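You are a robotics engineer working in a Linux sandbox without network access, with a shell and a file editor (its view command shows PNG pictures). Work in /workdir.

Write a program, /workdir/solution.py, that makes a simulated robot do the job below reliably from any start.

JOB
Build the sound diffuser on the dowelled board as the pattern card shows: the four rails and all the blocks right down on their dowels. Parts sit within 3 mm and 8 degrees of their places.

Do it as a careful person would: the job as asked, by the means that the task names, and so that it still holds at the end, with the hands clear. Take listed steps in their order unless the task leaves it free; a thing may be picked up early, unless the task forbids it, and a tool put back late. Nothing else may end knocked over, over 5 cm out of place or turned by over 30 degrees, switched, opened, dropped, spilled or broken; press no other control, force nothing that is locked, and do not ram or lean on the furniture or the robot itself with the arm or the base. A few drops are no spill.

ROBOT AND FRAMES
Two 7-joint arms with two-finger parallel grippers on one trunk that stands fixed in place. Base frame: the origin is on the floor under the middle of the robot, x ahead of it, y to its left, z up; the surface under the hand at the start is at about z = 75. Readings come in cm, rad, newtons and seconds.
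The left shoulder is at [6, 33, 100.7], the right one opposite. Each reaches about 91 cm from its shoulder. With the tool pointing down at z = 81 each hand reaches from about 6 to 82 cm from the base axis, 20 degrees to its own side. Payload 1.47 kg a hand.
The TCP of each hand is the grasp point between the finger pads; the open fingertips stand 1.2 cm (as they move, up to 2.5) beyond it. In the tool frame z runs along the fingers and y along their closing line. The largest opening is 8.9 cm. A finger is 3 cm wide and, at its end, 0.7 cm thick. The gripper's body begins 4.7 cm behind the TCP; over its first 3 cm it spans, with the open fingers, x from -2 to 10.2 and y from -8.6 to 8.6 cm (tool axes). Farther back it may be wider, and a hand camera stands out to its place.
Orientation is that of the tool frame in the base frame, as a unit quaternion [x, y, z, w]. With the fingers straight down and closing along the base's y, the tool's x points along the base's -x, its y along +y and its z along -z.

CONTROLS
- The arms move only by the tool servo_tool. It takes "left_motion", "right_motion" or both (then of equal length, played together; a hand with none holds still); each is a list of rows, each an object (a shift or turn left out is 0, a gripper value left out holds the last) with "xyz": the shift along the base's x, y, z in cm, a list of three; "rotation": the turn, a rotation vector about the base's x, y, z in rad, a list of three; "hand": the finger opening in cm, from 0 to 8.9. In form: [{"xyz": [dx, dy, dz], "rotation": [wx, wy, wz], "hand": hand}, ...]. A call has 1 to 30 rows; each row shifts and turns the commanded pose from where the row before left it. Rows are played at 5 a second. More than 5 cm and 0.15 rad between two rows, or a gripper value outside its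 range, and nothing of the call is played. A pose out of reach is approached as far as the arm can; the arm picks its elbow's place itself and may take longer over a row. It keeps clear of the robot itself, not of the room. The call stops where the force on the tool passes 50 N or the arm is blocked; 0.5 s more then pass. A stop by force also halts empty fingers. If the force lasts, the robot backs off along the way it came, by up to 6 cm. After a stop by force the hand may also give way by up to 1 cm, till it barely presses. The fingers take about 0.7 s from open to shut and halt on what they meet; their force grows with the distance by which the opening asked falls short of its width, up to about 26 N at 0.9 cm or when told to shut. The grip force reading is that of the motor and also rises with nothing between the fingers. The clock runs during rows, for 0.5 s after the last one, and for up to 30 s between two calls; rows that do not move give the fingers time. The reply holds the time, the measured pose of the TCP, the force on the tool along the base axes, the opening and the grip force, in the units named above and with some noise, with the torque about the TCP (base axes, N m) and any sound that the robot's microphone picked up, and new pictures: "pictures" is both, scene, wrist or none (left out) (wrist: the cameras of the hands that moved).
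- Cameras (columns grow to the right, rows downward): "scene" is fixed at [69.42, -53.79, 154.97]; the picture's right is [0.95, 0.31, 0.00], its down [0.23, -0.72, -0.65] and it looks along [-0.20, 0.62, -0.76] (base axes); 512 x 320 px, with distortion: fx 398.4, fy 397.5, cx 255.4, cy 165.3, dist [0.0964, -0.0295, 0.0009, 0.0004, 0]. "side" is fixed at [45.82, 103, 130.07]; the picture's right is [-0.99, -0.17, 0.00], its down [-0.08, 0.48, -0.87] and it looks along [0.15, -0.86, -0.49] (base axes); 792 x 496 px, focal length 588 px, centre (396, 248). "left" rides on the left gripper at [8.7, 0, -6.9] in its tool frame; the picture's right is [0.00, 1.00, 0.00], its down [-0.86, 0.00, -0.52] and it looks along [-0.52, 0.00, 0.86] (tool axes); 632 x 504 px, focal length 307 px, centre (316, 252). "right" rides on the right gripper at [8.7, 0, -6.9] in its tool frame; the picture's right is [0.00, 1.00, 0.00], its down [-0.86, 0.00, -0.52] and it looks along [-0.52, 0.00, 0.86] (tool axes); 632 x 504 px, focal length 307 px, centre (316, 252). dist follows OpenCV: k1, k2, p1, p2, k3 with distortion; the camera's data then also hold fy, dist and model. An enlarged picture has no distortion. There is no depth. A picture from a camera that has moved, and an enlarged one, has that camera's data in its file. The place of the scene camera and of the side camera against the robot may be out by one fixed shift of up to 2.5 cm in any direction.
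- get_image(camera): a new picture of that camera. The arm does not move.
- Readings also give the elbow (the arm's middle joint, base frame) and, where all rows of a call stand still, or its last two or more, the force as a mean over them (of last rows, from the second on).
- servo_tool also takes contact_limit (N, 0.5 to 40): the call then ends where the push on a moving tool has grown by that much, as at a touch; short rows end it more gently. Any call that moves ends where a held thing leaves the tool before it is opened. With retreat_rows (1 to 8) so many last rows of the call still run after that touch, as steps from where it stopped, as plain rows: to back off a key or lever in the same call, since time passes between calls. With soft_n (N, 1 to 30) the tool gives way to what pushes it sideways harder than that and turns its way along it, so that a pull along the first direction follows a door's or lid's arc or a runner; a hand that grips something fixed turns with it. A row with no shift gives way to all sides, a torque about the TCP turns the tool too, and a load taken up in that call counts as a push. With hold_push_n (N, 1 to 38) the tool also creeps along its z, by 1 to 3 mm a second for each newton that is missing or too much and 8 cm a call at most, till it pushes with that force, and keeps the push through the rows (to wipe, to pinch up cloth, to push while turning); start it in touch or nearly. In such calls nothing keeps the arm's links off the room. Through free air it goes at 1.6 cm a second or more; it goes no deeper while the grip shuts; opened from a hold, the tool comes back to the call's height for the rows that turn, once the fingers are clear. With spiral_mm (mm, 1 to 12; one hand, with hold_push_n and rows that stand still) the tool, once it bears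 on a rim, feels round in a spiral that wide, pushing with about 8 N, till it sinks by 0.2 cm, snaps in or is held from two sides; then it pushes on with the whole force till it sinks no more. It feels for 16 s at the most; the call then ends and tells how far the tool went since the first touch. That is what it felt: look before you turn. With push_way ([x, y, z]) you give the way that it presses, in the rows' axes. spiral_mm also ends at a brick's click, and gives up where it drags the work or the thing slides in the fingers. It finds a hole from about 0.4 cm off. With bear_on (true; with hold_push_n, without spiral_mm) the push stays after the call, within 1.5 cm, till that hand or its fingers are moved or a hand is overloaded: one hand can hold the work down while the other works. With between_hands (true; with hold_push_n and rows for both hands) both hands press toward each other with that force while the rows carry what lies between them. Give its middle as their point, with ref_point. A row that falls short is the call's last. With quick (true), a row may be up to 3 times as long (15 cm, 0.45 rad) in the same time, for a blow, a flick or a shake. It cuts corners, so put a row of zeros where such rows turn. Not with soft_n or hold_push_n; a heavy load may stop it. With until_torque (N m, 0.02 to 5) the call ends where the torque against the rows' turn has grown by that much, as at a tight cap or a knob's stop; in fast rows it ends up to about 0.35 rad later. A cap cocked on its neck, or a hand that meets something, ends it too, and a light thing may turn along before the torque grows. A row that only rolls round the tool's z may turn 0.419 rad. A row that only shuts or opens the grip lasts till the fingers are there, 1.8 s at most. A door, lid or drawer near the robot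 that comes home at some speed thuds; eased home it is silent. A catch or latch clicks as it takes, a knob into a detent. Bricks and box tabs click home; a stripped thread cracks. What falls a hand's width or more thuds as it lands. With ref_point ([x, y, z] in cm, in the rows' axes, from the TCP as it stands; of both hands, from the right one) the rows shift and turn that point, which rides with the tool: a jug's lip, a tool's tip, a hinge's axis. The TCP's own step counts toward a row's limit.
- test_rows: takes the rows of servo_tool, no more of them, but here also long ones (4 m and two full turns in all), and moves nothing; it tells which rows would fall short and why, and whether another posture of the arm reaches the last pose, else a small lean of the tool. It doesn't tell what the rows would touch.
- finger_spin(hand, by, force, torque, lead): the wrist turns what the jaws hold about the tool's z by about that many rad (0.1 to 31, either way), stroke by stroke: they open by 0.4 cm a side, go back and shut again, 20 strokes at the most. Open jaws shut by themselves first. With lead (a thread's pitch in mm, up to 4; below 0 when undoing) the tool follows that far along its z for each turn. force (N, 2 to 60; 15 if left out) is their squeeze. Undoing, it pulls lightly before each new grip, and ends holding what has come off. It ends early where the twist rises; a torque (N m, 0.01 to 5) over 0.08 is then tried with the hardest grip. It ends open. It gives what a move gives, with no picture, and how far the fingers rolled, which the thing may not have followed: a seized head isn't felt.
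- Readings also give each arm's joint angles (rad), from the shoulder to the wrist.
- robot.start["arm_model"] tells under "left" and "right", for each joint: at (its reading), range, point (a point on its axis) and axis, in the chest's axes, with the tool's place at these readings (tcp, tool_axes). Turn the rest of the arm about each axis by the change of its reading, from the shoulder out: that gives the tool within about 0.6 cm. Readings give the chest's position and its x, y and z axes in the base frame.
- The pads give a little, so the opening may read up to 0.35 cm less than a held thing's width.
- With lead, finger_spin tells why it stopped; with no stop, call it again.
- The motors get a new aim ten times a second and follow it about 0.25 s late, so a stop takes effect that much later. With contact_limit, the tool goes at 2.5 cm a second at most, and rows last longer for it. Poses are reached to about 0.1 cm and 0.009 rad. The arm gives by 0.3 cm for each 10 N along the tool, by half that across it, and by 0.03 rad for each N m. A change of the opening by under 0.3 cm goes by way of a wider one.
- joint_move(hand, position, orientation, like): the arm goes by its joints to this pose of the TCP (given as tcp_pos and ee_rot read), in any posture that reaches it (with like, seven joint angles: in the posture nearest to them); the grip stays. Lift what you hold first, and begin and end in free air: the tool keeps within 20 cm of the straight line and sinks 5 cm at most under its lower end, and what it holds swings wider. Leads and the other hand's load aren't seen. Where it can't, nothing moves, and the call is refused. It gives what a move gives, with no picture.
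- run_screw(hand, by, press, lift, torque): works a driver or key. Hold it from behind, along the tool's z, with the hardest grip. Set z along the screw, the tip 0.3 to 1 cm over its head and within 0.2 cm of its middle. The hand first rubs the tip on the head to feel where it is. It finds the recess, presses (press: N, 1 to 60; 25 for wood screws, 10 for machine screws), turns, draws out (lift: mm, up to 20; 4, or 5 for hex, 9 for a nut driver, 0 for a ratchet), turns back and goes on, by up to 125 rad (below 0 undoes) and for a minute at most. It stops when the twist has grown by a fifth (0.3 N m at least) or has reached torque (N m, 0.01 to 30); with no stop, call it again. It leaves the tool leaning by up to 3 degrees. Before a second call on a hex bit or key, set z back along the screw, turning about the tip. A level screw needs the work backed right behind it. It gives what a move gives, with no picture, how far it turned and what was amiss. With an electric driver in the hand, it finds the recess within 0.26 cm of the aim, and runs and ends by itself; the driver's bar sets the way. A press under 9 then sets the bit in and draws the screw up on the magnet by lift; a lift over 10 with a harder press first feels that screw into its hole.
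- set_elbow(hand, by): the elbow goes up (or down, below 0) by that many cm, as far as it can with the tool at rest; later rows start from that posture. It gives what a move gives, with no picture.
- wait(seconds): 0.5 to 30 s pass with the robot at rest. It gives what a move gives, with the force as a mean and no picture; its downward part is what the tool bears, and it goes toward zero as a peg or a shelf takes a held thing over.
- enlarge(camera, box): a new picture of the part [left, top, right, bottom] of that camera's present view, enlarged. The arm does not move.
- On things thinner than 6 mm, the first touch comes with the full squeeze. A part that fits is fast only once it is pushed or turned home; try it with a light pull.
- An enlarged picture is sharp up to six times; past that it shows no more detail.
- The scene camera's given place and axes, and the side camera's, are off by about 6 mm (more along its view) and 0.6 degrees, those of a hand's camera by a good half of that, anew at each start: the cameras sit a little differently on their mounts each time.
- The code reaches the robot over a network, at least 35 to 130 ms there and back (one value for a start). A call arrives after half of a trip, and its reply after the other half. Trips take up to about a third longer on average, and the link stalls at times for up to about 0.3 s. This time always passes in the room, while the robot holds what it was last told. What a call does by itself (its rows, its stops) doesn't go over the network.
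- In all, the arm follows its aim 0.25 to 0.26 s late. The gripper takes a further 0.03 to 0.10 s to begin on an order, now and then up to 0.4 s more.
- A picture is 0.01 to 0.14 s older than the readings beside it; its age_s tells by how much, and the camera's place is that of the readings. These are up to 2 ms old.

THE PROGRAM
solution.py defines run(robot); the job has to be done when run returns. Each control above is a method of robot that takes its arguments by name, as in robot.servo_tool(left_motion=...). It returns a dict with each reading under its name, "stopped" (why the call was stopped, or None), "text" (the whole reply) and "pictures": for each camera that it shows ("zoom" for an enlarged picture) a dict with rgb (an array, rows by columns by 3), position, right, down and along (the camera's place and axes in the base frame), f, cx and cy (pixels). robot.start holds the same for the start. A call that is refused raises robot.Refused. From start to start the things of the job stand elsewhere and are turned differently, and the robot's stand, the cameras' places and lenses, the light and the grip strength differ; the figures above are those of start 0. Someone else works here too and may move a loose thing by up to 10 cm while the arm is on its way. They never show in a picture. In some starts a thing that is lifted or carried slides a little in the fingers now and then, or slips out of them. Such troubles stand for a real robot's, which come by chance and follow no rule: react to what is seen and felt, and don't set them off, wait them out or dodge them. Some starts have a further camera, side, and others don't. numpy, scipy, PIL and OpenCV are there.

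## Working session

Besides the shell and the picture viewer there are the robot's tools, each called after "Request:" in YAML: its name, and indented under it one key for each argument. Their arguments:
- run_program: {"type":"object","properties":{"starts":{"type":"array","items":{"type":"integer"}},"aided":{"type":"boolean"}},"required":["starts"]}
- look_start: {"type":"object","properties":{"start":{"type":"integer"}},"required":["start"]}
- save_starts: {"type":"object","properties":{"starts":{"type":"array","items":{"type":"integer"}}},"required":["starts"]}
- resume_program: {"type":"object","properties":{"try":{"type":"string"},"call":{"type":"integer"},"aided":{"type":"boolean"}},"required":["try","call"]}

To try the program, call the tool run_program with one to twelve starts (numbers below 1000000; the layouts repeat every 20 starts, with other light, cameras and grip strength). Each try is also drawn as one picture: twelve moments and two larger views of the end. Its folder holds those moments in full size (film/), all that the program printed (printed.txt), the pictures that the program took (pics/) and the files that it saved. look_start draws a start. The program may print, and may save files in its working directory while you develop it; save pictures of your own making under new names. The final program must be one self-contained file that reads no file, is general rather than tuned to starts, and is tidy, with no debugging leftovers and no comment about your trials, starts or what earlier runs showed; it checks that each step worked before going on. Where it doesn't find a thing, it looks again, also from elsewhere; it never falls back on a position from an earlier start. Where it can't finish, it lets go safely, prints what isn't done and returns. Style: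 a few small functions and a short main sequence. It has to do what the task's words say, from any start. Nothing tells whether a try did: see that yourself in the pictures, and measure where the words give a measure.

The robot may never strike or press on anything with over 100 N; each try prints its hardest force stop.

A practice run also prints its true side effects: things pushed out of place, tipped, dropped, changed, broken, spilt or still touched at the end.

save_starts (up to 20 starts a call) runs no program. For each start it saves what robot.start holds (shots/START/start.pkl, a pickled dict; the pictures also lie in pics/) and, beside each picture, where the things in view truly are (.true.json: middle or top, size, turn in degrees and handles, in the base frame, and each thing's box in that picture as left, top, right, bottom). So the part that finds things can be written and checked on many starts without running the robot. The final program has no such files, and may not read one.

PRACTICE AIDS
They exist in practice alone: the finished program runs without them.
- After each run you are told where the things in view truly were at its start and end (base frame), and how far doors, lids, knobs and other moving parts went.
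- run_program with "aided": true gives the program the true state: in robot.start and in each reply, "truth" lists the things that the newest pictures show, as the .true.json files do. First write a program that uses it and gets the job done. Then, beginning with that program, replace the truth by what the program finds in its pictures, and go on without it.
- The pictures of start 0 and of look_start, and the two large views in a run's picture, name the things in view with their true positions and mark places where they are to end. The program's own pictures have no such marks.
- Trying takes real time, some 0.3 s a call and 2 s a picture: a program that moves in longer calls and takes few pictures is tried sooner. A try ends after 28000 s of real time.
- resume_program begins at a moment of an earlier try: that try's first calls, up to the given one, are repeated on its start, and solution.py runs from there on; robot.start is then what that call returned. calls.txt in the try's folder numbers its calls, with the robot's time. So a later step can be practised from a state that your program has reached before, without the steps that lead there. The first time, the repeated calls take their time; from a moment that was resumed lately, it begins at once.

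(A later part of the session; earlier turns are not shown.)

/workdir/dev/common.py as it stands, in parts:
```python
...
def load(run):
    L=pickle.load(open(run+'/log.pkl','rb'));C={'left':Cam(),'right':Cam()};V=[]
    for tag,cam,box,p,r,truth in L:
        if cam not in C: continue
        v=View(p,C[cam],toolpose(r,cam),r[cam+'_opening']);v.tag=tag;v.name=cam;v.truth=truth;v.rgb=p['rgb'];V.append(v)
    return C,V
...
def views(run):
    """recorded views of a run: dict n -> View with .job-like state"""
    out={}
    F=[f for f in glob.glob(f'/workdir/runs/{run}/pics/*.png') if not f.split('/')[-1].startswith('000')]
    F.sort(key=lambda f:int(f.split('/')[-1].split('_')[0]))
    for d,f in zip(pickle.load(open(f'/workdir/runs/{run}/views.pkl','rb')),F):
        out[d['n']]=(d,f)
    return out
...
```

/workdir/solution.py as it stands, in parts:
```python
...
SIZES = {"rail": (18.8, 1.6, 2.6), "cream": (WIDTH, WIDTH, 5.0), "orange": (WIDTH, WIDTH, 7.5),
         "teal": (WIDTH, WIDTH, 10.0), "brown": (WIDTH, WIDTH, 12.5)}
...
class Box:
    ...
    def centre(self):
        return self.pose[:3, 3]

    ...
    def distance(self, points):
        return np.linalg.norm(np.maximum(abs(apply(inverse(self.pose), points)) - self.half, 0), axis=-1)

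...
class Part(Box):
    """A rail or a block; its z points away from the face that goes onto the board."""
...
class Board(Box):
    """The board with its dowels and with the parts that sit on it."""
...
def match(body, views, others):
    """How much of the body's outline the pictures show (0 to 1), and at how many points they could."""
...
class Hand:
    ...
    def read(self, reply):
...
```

Request:
run_program:
  starts: [120,121,122,123,124,125,126,127,128,129]

```text
start 120: the program ran to its end; ended at 1573 s after 740 calls; force stops 0; side effects: none; picture: runs/030_start120/film.png
truly, at the start (base frame, cm): dowelled board middle [55.8, 18.0, 76.7], turned -96.0 degrees; edge rail middle [55.0, 36.6, 76.3], turned -3.0 degrees; edge rail middle [56.8, 32.8, 76.3], turned 0.0 degrees; edge rail middle [55.7, 4.0, 76.3], turned -1.0 degrees; edge rail middle [60.1, -2.0, 76.3], turned -7.0 degrees; short diffuser block middle [50.7, 56.8, 77.5], turned -81.0 degrees; short diffuser block middle [41.0, 41.9, 77.5], turned -90.0 degrees; short diffuser block middle [40.3, -0.3, 77.5], turned -112.0 degrees; short diffuser block middle [45.9, -17.2, 77.5], turned -83.0 degrees; middle diffuser block middle [58.9, 56.3, 78.8], turned -64.0 degrees; middle diffuser block middle [52.0, 44.2, 78.8], turned -93.0 degrees; middle diffuser block middle [49.8, -8.0, 78.8], turned -81.0 degrees; middle diffuser block middle [53.7, -19.8, 78.8], turned -124.0 degrees; long diffuser block middle [64.7, 42.2, 80.0], turned -85.0 degrees; long diffuser block middle [58.1, 44.5, 80.0], turned -81.0 degrees; long diffuser block middle [57.9, -9.1, 80.0], turned -89.0 degrees
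truly, at the end (base frame, cm): dowelled board middle [55.8, 18.0, 76.7], turned -96.0 degrees; edge rail middle [55.6, 8.5, 78.1], turned -6.0 degrees; edge rail middle [46.2, 18.2, 78.1], turned 84.0 degrees; edge rail middle [55.9, 27.6, 78.1], turned 174.0 degrees; edge rail middle [65.3, 17.8, 78.1], turned -96.0 degrees; short diffuser block middle [49.5, 20.8, 79.3], turned -96.0 degrees; short diffuser block middle [48.7, 12.3, 79.3], turned -6.0 degrees; short diffuser block middle [57.7, 15.7, 79.3], turned 84.0 degrees; short diffuser block middle [54.3, 24.7, 79.3], turned -6.0 degrees; middle diffuser block middle [58.1, 20.0, 80.5], turned -6.0 degrees; middle diffuser block middle [53.4, 16.1, 80.5], turned -6.0 degrees; middle diffuser block middle [61.5, 11.0, 80.5], turned 174.0 degrees; middle diffuser block middle [50.0, 25.1, 80.5], turned -6.0 degrees; long diffuser block middle [49.1, 16.5, 81.8], turned -96.0 degrees; long diffuser block middle [53.0, 11.8, 81.8], turned -96.0 degrees; long diffuser block middle [58.6, 24.2, 81.8], turned -6.0 degrees
the teal part slipped out of the fingers
something is in the way of the fingers
something is in the way of the fingers
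the orange part slipped out of the fingers
the brown part slipped out of the fingers
the brown part slipped out of the fingers
The diffuser is built.

start 121: the program ran to its end; ended at 990 s after 491 calls; force stops 0; side effects: none; picture: runs/030_start121/film.png
truly, at the start (base frame, cm): dowelled board middle [49.9, 22.8, 76.7], turned -100.0 degrees; edge rail middle [48.4, 42.8, 76.3], turned -11.0 degrees; edge rail middle [48.1, 37.6, 76.3], turned 2.0 degrees; edge rail middle [47.9, 8.0, 76.3], turned -2.0 degrees; edge rail middle [51.1, 3.1, 76.3], turned 6.0 degrees; short diffuser block middle [38.7, 60.1, 77.5], turned -104.0 degrees; short diffuser block middle [34.6, 46.2, 77.5], turned -86.0 degrees; short diffuser block middle [37.2, -0.3, 77.5], turned -74.0 degrees; short diffuser block middle [36.3, -7.9, 77.5], turned -73.0 degrees; middle diffuser block middle [46.3, 62.4, 78.8], turned 53.0 degrees; middle diffuser block middle [45.0, 51.7, 78.8], turned -66.0 degrees; middle diffuser block middle [45.8, -2.9, 78.8], turned -69.0 degrees; middle diffuser block middle [48.6, -13.5, 78.8], turned 144.0 degrees; long diffuser block middle [53.9, 59.2, 80.0], turned -93.0 degrees; long diffuser block middle [53.4, 51.0, 80.0], turned -125.0 degrees; long diffuser block middle [56.7, -3.8, 80.0], turned -117.0 degrees
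truly, at the end (base frame, cm): dowelled board middle [49.9, 22.8, 76.7], turned -100.0 degrees; edge rail middle [50.7, 32.3, 78.1], turned -9.0 degrees; edge rail middle [49.1, 13.3, 78.1], turned -10.0 degrees; edge rail middle [59.4, 22.0, 78.1], turned 80.0 degrees; edge rail middle [40.4, 23.6, 78.1], turned -99.0 degrees; short diffuser block middle [51.7, 20.3, 79.3], turned 170.0 degrees; short diffuser block middle [42.5, 17.5, 79.3], turned -10.0 degrees; short diffuser block middle [43.9, 26.0, 79.3], turned 80.0 degrees; short diffuser block middle [48.9, 29.5, 79.3], turned -9.0 degrees; middle diffuser block middle [47.4, 21.0, 80.5], turned -99.0 degrees; middle diffuser block middle [44.6, 30.2, 80.5], turned -99.0 degrees; middle diffuser block middle [52.4, 24.6, 80.5], turned -10.0 degrees; middle diffuser block middle [55.2, 15.4, 80.5], turned -9.0 degrees; long diffuser block middle [43.2, 21.7, 81.8], turned 81.0 degrees; long diffuser block middle [53.1, 28.8, 81.8], turned -10.0 degrees; long diffuser block middle [46.7, 16.8, 81.8], turned 80.0 degrees
The diffuser is built.

start 122: the program ran to its end; ended at 1422 s after 659 calls; force stops 0; side effects: none; picture: runs/030_start122/film.png
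truly, at the start (base frame, cm): dowelled board middle [53.6, 8.5, 76.7], turned -86.0 degrees; edge rail middle [56.1, 27.7, 76.3], turned 1.0 degrees; edge rail middle [54.8, 23.5, 76.3], turned -2.0 degrees; edge rail middle [58.9, -6.9, 76.3], turned 0.0 degrees; edge rail middle [61.6, -11.0, 76.3], turned -1.0 degrees; short diffuser block middle [40.0, 43.3, 77.5], turned -109.0 degrees; short diffuser block middle [41.4, 31.9, 77.5], turned -67.0 degrees; short diffuser block middle [45.7, -17.2, 77.5], turned -110.0 degrees; short diffuser block middle [56.9, -36.3, 77.5], turned 134.0 degrees; middle diffuser block middle [50.5, 41.2, 78.8], turned -77.0 degrees; middle diffuser block middle [49.6, 33.1, 78.8], turned -92.0 degrees; middle diffuser block middle [40.9, -9.6, 78.8], turned -93.0 degrees; middle diffuser block middle [53.2, -24.3, 78.8], turned -50.0 degrees; long diffuser block middle [58.0, 46.0, 80.0], turned -103.0 degrees; long diffuser block middle [58.0, 33.7, 80.0], turned -93.0 degrees; long diffuser block middle [58.3, -17.0, 80.0], turned -104.0 degrees
truly, at the end (base frame, cm): dowelled board middle [53.6, 8.5, 76.7], turned -86.0 degrees; edge rail middle [55.0, -1.0, 78.1], turned -176.0 degrees; edge rail middle [52.2, 17.9, 78.1], turned 3.0 degrees; edge rail middle [44.1, 7.1, 78.1], turned -86.0 degrees; edge rail middle [63.0, 9.9, 78.1], turned 93.0 degrees; short diffuser block middle [55.9, 6.4, 79.3], turned -87.0 degrees; short diffuser block middle [47.0, 10.2, 79.3], turned -87.0 degrees; short diffuser block middle [51.1, 14.8, 79.3], turned 4.0 degrees; short diffuser block middle [47.5, 1.6, 79.3], turned 3.0 degrees; middle diffuser block middle [51.6, 6.2, 80.5], turned 4.0 degrees; middle diffuser block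 middle [55.6, 10.7, 80.5], turned -86.0 degrees; middle diffuser block middle [60.4, 2.4, 80.5], turned -176.0 degrees; middle diffuser block middle [46.7, 14.5, 80.5], turned 94.0 degrees; long diffuser block middle [55.3, 15.0, 81.8], turned 3.0 degrees; long diffuser block middle [51.8, 1.9, 81.8], turned 4.0 degrees; long diffuser block middle [59.9, 11.0, 81.8], turned 3.0 degrees
the fingers missed the part
the teal part slipped out of the fingers
the teal part slipped out of the fingers
The diffuser is built.

start 123: the program ran to its end; ended at 1250 s after 423 calls; force stops 0; side effects: diffuser cream on the floor; picture: runs/030_start123/film.png
truly, at the start (base frame, cm): dowelled board middle [54.9, 24.7, 76.7], turned -88.0 degrees; edge rail middle [56.9, 42.5, 76.3], turned 5.0 degrees; edge rail middle [56.8, 37.8, 76.3], turned 0.0 degrees; edge rail middle [62.9, 9.2, 76.3], turned 3.0 degrees; edge rail middle [59.4, 3.9, 76.3], turned 3.0 degrees; short diffuser block middle [41.2, 55.8, 77.5], turned -71.0 degrees; short diffuser block middle [41.8, 45.3, 77.5], turned -64.0 degrees; short diffuser block middle [42.5, 0.0, 77.5], turned -65.0 degrees; short diffuser block middle [43.5, -13.4, 77.5], turned -78.0 degrees; middle diffuser block middle [50.1, 58.3, 78.8], turned -59.0 degrees; middle diffuser block middle [39.7, 36.9, 78.8], turned -87.0 degrees; middle diffuser block middle [53.8, -3.2, 78.8], turned -95.0 degrees; middle diffuser block middle [51.5, -12.5, 78.8], turned -62.0 degrees; long diffuser block middle [58.4, 56.0, 80.0], turned -82.0 degrees; long diffuser block middle [64.5, 49.5, 80.0], turned -79.0 degrees; long diffuser block middle [60.6, -3.9, 80.0], turned -92.0 degrees
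truly, at the end (base frame, cm): dowelled board middle [54.9, 24.7, 76.7], turned -87.0 degrees; edge rail middle [53.7, 34.1, 78.1], turned 2.0 degrees; edge rail middle [64.3, 25.9, 78.1], turned -87.0 degrees; edge rail middle [45.4, 23.5, 78.1], turned 93.0 degrees; edge rail middle [56.1, 15.3, 78.1], turned -178.0 degrees; short diffuser block middle [-63.1, 58.4, 2.5], turned -87.0 degrees; short diffuser block middle [57.1, 22.6, 79.3], turned 92.0 degrees; short diffuser block middle [48.3, 26.5, 79.3], turned 93.0 degrees; short diffuser block middle [52.4, 31.0, 79.3], turned 3.0 degrees; middle diffuser block middle [50.1, 58.3, 78.8], turned -59.0 degrees; middle diffuser block middle [39.7, 36.9, 78.8], turned -87.0 degrees; middle diffuser block middle [53.8, -3.2, 78.8], turned -95.0 degrees; middle diffuser block middle [51.5, -12.5, 78.8], turned -62.0 degrees; long diffuser block middle [58.4, 56.0, 80.0], turned -82.0 degrees; long diffuser block middle [64.5, 49.5, 80.0], turned -79.0 degrees; long diffuser block middle [46.0, 8.0, 80.0], turned -91.0 degrees
the cream part slipped out of the fingers
the next cream part was not found
the next cream part was not found
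the next cream part was not found
Not done, still to be seated: cream, teal, orange, teal, orange, brown, brown, orange, teal, orange, brown, teal, brown

start 124: the program ran to its end; ended at 1040 s after 512 calls; force stops 0; side effects: none; picture: runs/030_start124/film.png
truly, at the start (base frame, cm): dowelled board middle [50.0, 17.3, 76.7], turned -89.0 degrees; edge rail middle [51.0, 37.5, 76.3], turned -1.0 degrees; edge rail middle [49.6, 32.7, 76.3], turned 174.0 degrees; edge rail middle [55.5, 2.9, 76.3], turned 1.0 degrees; edge rail middle [51.9, -1.5, 76.3], turned 0.0 degrees; short diffuser block middle [38.9, 54.6, 77.5], turned -117.0 degrees; short diffuser block middle [36.5, 38.9, 77.5], turned -87.0 degrees; short diffuser block middle [35.5, -6.9, 77.5], turned -108.0 degrees; short diffuser block middle [36.8, -13.4, 77.5], turned -95.0 degrees; middle diffuser block middle [53.9, 58.4, 78.8], turned -179.0 degrees; middle diffuser block middle [45.4, 42.1, 78.8], turned -89.0 degrees; middle diffuser block middle [35.5, 1.1, 78.8], turned -60.0 degrees; middle diffuser block middle [45.8, -19.9, 78.8], turned -75.0 degrees; long diffuser block middle [54.6, 51.2, 80.0], turned -65.0 degrees; long diffuser block middle [54.0, 42.3, 80.0], turned -88.0 degrees; long diffuser block middle [53.5, -7.5, 80.0], turned -113.0 degrees
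truly, at the end (base frame, cm): dowelled board middle [50.0, 17.3, 76.7], turned -89.0 degrees; edge rail middle [51.0, 7.8, 78.1], turned -179.0 degrees; edge rail middle [59.5, 18.2, 78.1], turned 91.0 degrees; edge rail middle [40.5, 16.3, 78.1], turned -89.0 degrees; edge rail middle [49.1, 26.7, 78.1], turned -179.0 degrees; short diffuser block middle [52.2, 15.1, 79.3], turned -180.0 degrees; short diffuser block middle [43.7, 10.7, 79.3], turned 91.0 degrees; short diffuser block middle [43.5, 19.3, 79.3], turned 1.0 degrees; short diffuser block middle [47.7, 23.7, 79.3], turned -89.0 degrees; middle diffuser block middle [47.9, 15.1, 80.5], turned -89.0 degrees; middle diffuser block middle [43.5, 23.6, 80.5], turned 2.0 degrees; middle diffuser block middle [52.1, 19.4, 80.5], turned 1.0 degrees; middle diffuser block middle [56.6, 10.9, 80.5], turned -179.0 degrees; long diffuser block middle [52.1, 23.8, 81.8], turned -89.0 degrees; long diffuser block middle [48.0, 10.8, 81.8], turned -179.0 degrees; long diffuser block middle [43.6, 15.0, 81.8], turned 1.0 degrees
the teal part slipped out of the fingers
The diffuser is built.

start 125: the program ran to its end; ended at 1062 s after 523 calls; force stops 0; side effects: none; picture: runs/030_start125/film.png
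truly, at the start (base frame, cm): dowelled board middle [55.0, 23.9, 76.7], turned -84.0 degrees; edge rail middle [57.7, 42.7, 76.3], turned 0.0 degrees; edge rail middle [54.4, 38.5, 76.3], turned -5.0 degrees; edge rail middle [58.6, 7.3, 76.3], turned 0.0 degrees; edge rail middle [58.2, 3.1, 76.3], turned 0.0 degrees; short diffuser block middle [44.5, 56.9, 77.5], turned -67.0 degrees; short diffuser block middle [40.5, 41.7, 77.5], turned -84.0 degrees; short diffuser block middle [43.7, -7.2, 77.5], turned -84.0 degrees; short diffuser block middle [44.9, -21.4, 77.5], turned -49.0 degrees; middle diffuser block middle [51.3, 61.7, 78.8], turned -96.0 degrees; middle diffuser block middle [51.6, 48.5, 78.8], turned -98.0 degrees; middle diffuser block middle [52.9, -3.0, 78.8], turned -87.0 degrees; middle diffuser block middle [51.4, -10.6, 78.8], turned -84.0 degrees; long diffuser block middle [58.1, 57.2, 80.0], turned 16.0 degrees; long diffuser block middle [62.8, 48.9, 80.0], turned -118.0 degrees; long diffuser block middle [59.2, -2.0, 80.0], turned -92.0 degrees
truly, at the end (base frame, cm): dowelled board middle [55.0, 23.8, 76.7], turned -84.0 degrees; edge rail middle [56.8, 14.5, 78.1], turned -174.0 degrees; edge rail middle [45.7, 22.0, 78.1], turned 96.0 degrees; edge rail middle [53.2, 33.2, 78.1], turned 6.0 degrees; edge rail middle [64.4, 25.7, 78.1], turned 96.0 degrees; short diffuser block middle [57.4, 21.9, 79.3], turned 6.0 degrees; short diffuser block middle [49.3, 16.7, 79.3], turned 96.0 degrees; short diffuser block middle [48.4, 25.3, 79.3], turned 96.0 degrees; short diffuser block middle [52.2, 30.0, 79.3], turned 6.0 degrees; middle diffuser block middle [56.9, 26.2, 80.5], turned 6.0 degrees; middle diffuser block middle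 [47.9, 29.6, 80.5], turned -84.0 degrees; middle diffuser block middle [53.1, 21.5, 80.5], turned 96.0 degrees; middle diffuser block middle [62.1, 18.1, 80.5], turned -174.0 degrees; long diffuser block middle [56.5, 30.5, 81.8], turned -84.0 degrees; long diffuser block middle [53.6, 17.2, 81.8], turned 96.0 degrees; long diffuser block middle [48.8, 21.0, 81.8], turned 97.0 degrees
The diffuser is built.

start 126: the program ran to its end; ended at 1202 s after 542 calls; force stops 0; side effects: none; picture: runs/030_start126/film.png
truly, at the start (base frame, cm): dowelled board middle [41.1, 17.6, 76.7], turned -96.0 degrees; edge rail middle [40.8, 36.9, 76.3], turned 1.0 degrees; edge rail middle [38.5, 31.8, 76.3], turned 2.0 degrees; edge rail middle [40.9, 3.4, 76.3], turned 1.0 degrees; edge rail middle [42.9, -0.6, 76.3], turned -3.0 degrees; short diffuser block middle [29.1, 63.4, 77.5], turned -22.0 degrees; short diffuser block middle [24.6, 33.5, 77.5], turned -109.0 degrees; short diffuser block middle [35.7, -11.5, 77.5], turned -87.0 degrees; short diffuser block middle [35.8, -29.5, 77.5], turned 18.0 degrees; middle diffuser block middle [37.1, 50.4, 78.8], turned -95.0 degrees; middle diffuser block middle [35.3, 43.4, 78.8], turned -91.0 degrees; middle diffuser block middle [25.1, -0.2, 78.8], turned -101.0 degrees; middle diffuser block middle [33.5, -17.6, 78.8], turned -95.0 degrees; long diffuser block middle [44.0, 51.1, 80.0], turned -105.0 degrees; long diffuser block middle [42.7, 43.1, 80.0], turned -101.0 degrees; long diffuser block middle [43.3, -8.4, 80.0], turned -80.0 degrees
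truly, at the end (base frame, cm): dowelled board middle [41.1, 17.6, 76.7], turned -96.0 degrees; edge rail middle [50.6, 17.3, 78.1], turned -96.0 degrees; edge rail middle [41.4, 27.1, 78.1], turned -6.0 degrees; edge rail middle [31.6, 17.9, 78.1], turned -96.0 degrees; edge rail middle [40.8, 8.0, 78.1], turned -6.0 degrees; short diffuser block middle [35.0, 20.5, 79.3], turned 174.0 degrees; short diffuser block middle [43.0, 15.2, 79.3], turned 84.0 degrees; short diffuser block middle [39.7, 24.2, 79.3], turned -96.0 degrees; short diffuser block middle [34.0, 11.9, 79.3], turned 83.0 degrees; middle diffuser block middle [43.5, 19.5, 80.5], turned -6.0 degrees; middle diffuser block middle [35.4, 24.7, 80.5], turned -6.0 degrees; middle diffuser block middle [38.7, 15.7, 80.5], turned 84.0 degrees; middle diffuser block middle [46.8, 10.5, 80.5], turned 174.0 degrees; long diffuser block middle [34.5, 16.2, 81.8], turned 84.0 degrees; long diffuser block middle [44.0, 23.7, 81.8], turned -6.0 degrees; long diffuser block middle [38.3, 11.4, 81.8], turned 173.0 degrees
the brown part is not where it was
The diffuser is built.

start 127: the program ran to its end; ended at 1104 s after 521 calls; force stops 0; side effects: none; picture: runs/030_start127/film.png
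truly, at the start (base frame, cm): dowelled board middle [45.1, 11.4, 76.7], turned -91.0 degrees; edge rail middle [50.6, 34.4, 76.3], turned 2.0 degrees; edge rail middle [43.4, 28.1, 76.3], turned 5.0 degrees; edge rail middle [46.0, -1.8, 76.3], turned 1.0 degrees; edge rail middle [43.1, -5.4, 76.3], turned -2.0 degrees; short diffuser block middle [44.1, 51.5, 77.5], turned -174.0 degrees; short diffuser block middle [30.2, 37.2, 77.5], turned -65.0 degrees; short diffuser block middle [29.5, -1.0, 77.5], turned -82.0 degrees; short diffuser block middle [36.8, -12.2, 77.5], turned -66.0 degrees; middle diffuser block middle [36.6, 46.5, 78.8], turned -77.0 degrees; middle diffuser block middle [41.8, 40.2, 78.8], turned -81.0 degrees; middle diffuser block middle [43.5, -10.9, 78.8], turned -85.0 degrees; middle diffuser block middle [40.3, -23.3, 78.8], turned -99.0 degrees; long diffuser block middle [51.0, 49.9, 80.0], turned 166.0 degrees; long diffuser block middle [49.2, 40.4, 80.0], turned -117.0 degrees; long diffuser block middle [52.1, -10.9, 80.0], turned -85.0 degrees
truly, at the end (base frame, cm): dowelled board middle [41.9, 14.7, 76.7], turned -91.0 degrees; edge rail middle [51.4, 15.4, 78.1], turned -91.0 degrees; edge rail middle [41.2, 24.2, 78.1], turned -1.0 degrees; edge rail middle [32.4, 14.1, 78.1], turned 89.0 degrees; edge rail middle [42.5, 5.3, 78.1], turned -1.0 degrees; short diffuser block middle [35.5, 17.0, 79.3], turned 179.0 degrees; short diffuser block middle [35.3, 8.4, 79.3], turned 0.0 degrees; short diffuser block middle [44.0, 12.6, 79.3], turned 179.0 degrees; short diffuser block middle [39.9, 21.2, 79.3], turned -1.0 degrees; middle diffuser block middle [35.5, 21.3, 80.5], turned -1.0 degrees; middle diffuser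 block middle [44.1, 16.9, 80.5], turned -91.0 degrees; middle diffuser block middle [39.7, 12.6, 80.5], turned 89.0 degrees; middle diffuser block middle [48.3, 8.2, 80.5], turned 180.0 degrees; long diffuser block middle [39.6, 8.3, 81.8], turned 89.0 degrees; long diffuser block middle [44.2, 21.2, 81.8], turned -1.0 degrees; long diffuser block middle [35.4, 12.7, 81.8], turned 90.0 degrees
the board is not where it was
The diffuser is built.

start 128: the program ran to its end; ended at 1077 s after 514 calls; force stops 0; side effects: none; picture: runs/030_start128/film.png
truly, at the start (base frame, cm): dowelled board middle [49.4, 19.5, 76.7], turned -90.0 degrees; edge rail middle [53.0, 36.7, 76.3], turned -1.0 degrees; edge rail middle [51.3, 32.9, 76.3], turned -3.0 degrees; edge rail middle [44.3, 5.0, 76.3], turned -11.0 degrees; edge rail middle [52.7, -0.9, 76.3], turned 4.0 degrees; short diffuser block middle [53.2, 58.3, 77.5], turned -10.0 degrees; short diffuser block middle [34.9, 34.1, 77.5], turned -107.0 degrees; short diffuser block middle [36.0, -5.2, 77.5], turned -78.0 degrees; short diffuser block middle [38.9, -15.7, 77.5], turned -108.0 degrees; middle diffuser block middle [36.4, 52.3, 78.8], turned -104.0 degrees; middle diffuser block middle [46.5, 42.7, 78.8], turned -69.0 degrees; middle diffuser block middle [46.3, -11.6, 78.8], turned -108.0 degrees; middle diffuser block middle [45.6, -21.8, 78.8], turned -14.0 degrees; long diffuser block middle [53.2, 50.3, 80.0], turned -103.0 degrees; long diffuser block middle [55.4, 42.6, 80.0], turned -108.0 degrees; long diffuser block middle [55.0, -7.1, 80.0], turned -109.0 degrees
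truly, at the end (base frame, cm): dowelled board middle [49.4, 19.4, 76.7], turned -90.0 degrees; edge rail middle [50.2, 10.0, 78.1], turned 0.0 degrees; edge rail middle [48.6, 28.9, 78.1], turned 0.0 degrees; edge rail middle [40.0, 18.7, 78.1], turned 90.0 degrees; edge rail middle [58.9, 20.2, 78.1], turned 90.0 degrees; short diffuser block middle [47.3, 25.9, 79.3], turned 0.0 degrees; short diffuser block middle [43.0, 13.0, 79.3], turned 1.0 degrees; short diffuser block middle [51.6, 17.3, 79.3], turned 180.0 degrees; short diffuser block middle [43.0, 21.6, 79.3], turned 90.0 degrees; middle diffuser block middle [47.3, 17.3, 80.5], turned 90.0 degrees; middle diffuser block middle [51.6, 21.6, 80.5], turned -90.0 degrees; middle diffuser block middle [55.9, 13.0, 80.5], turned 180.0 degrees; middle diffuser block middle [43.0, 25.9, 80.5], turned 91.0 degrees; long diffuser block middle [51.6, 25.9, 81.8], turned 0.0 degrees; long diffuser block middle [43.0, 17.3, 81.8], turned 0.0 degrees; long diffuser block middle [47.3, 13.0, 81.8], turned 0.0 degrees
The diffuser is built.

start 129: the program ran to its end; ended at 1427 s after 658 calls; force stops 0; side effects: none; picture: runs/030_start129/film.png
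truly, at the start (base frame, cm): dowelled board middle [47.7, 18.9, 76.7], turned -94.0 degrees; edge rail middle [51.9, 37.7, 76.3], turned 8.0 degrees; edge rail middle [51.8, 32.8, 76.3], turned 0.0 degrees; edge rail middle [54.1, 4.0, 76.3], turned 172.0 degrees; edge rail middle [53.3, -1.4, 76.3], turned -4.0 degrees; short diffuser block middle [35.4, 55.2, 77.5], turned -80.0 degrees; short diffuser block middle [37.7, 48.3, 77.5], turned -90.0 degrees; short diffuser block middle [42.0, -7.3, 77.5], turned -93.0 degrees; short diffuser block middle [50.9, -25.3, 77.5], turned -135.0 degrees; middle diffuser block middle [45.5, 51.8, 78.8], turned 18.0 degrees; middle diffuser block middle [46.4, 43.9, 78.8], turned -109.0 degrees; middle diffuser block middle [49.8, -7.1, 78.8], turned -86.0 degrees; middle diffuser block middle [39.1, -14.0, 78.8], turned -84.0 degrees; long diffuser block middle [53.7, 55.2, 80.0], turned -89.0 degrees; long diffuser block middle [55.8, 47.5, 80.0], turned -121.0 degrees; long diffuser block middle [57.8, -8.6, 80.0], turned -102.0 degrees
truly, at the end (base frame, cm): dowelled board middle [47.7, 18.9, 76.7], turned -94.0 degrees; edge rail middle [38.2, 18.7, 78.1], turned 87.0 degrees; edge rail middle [57.2, 19.1, 78.1], turned 86.0 degrees; edge rail middle [47.5, 28.4, 78.1], turned 176.0 degrees; edge rail middle [47.9, 9.4, 78.1], turned 176.0 degrees; short diffuser block middle [41.4, 21.5, 79.3], turned -4.0 degrees; short diffuser block middle [49.7, 16.6, 79.3], turned -4.0 degrees; short diffuser block middle [46.0, 25.5, 79.3], turned -95.0 degrees; short diffuser block middle [40.9, 12.8, 79.3], turned 176.0 degrees; middle diffuser block middle [45.5, 16.9, 80.5], turned -4.0 degrees; middle diffuser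 block middle [41.7, 25.7, 80.5], turned -4.0 degrees; middle diffuser block middle [53.8, 12.0, 80.5], turned 176.0 degrees; middle diffuser block middle [50.0, 20.9, 80.5], turned -4.0 degrees; long diffuser block middle [45.2, 12.6, 81.8], turned 86.0 degrees; long diffuser block middle [50.3, 25.2, 81.8], turned -3.0 degrees; long diffuser block middle [54.3, 20.6, 81.8], turned -4.0 degrees
the hand met something on its way
the rail part slipped out of the fingers
the brown part slipped out of the fingers
The diffuser is built.
```

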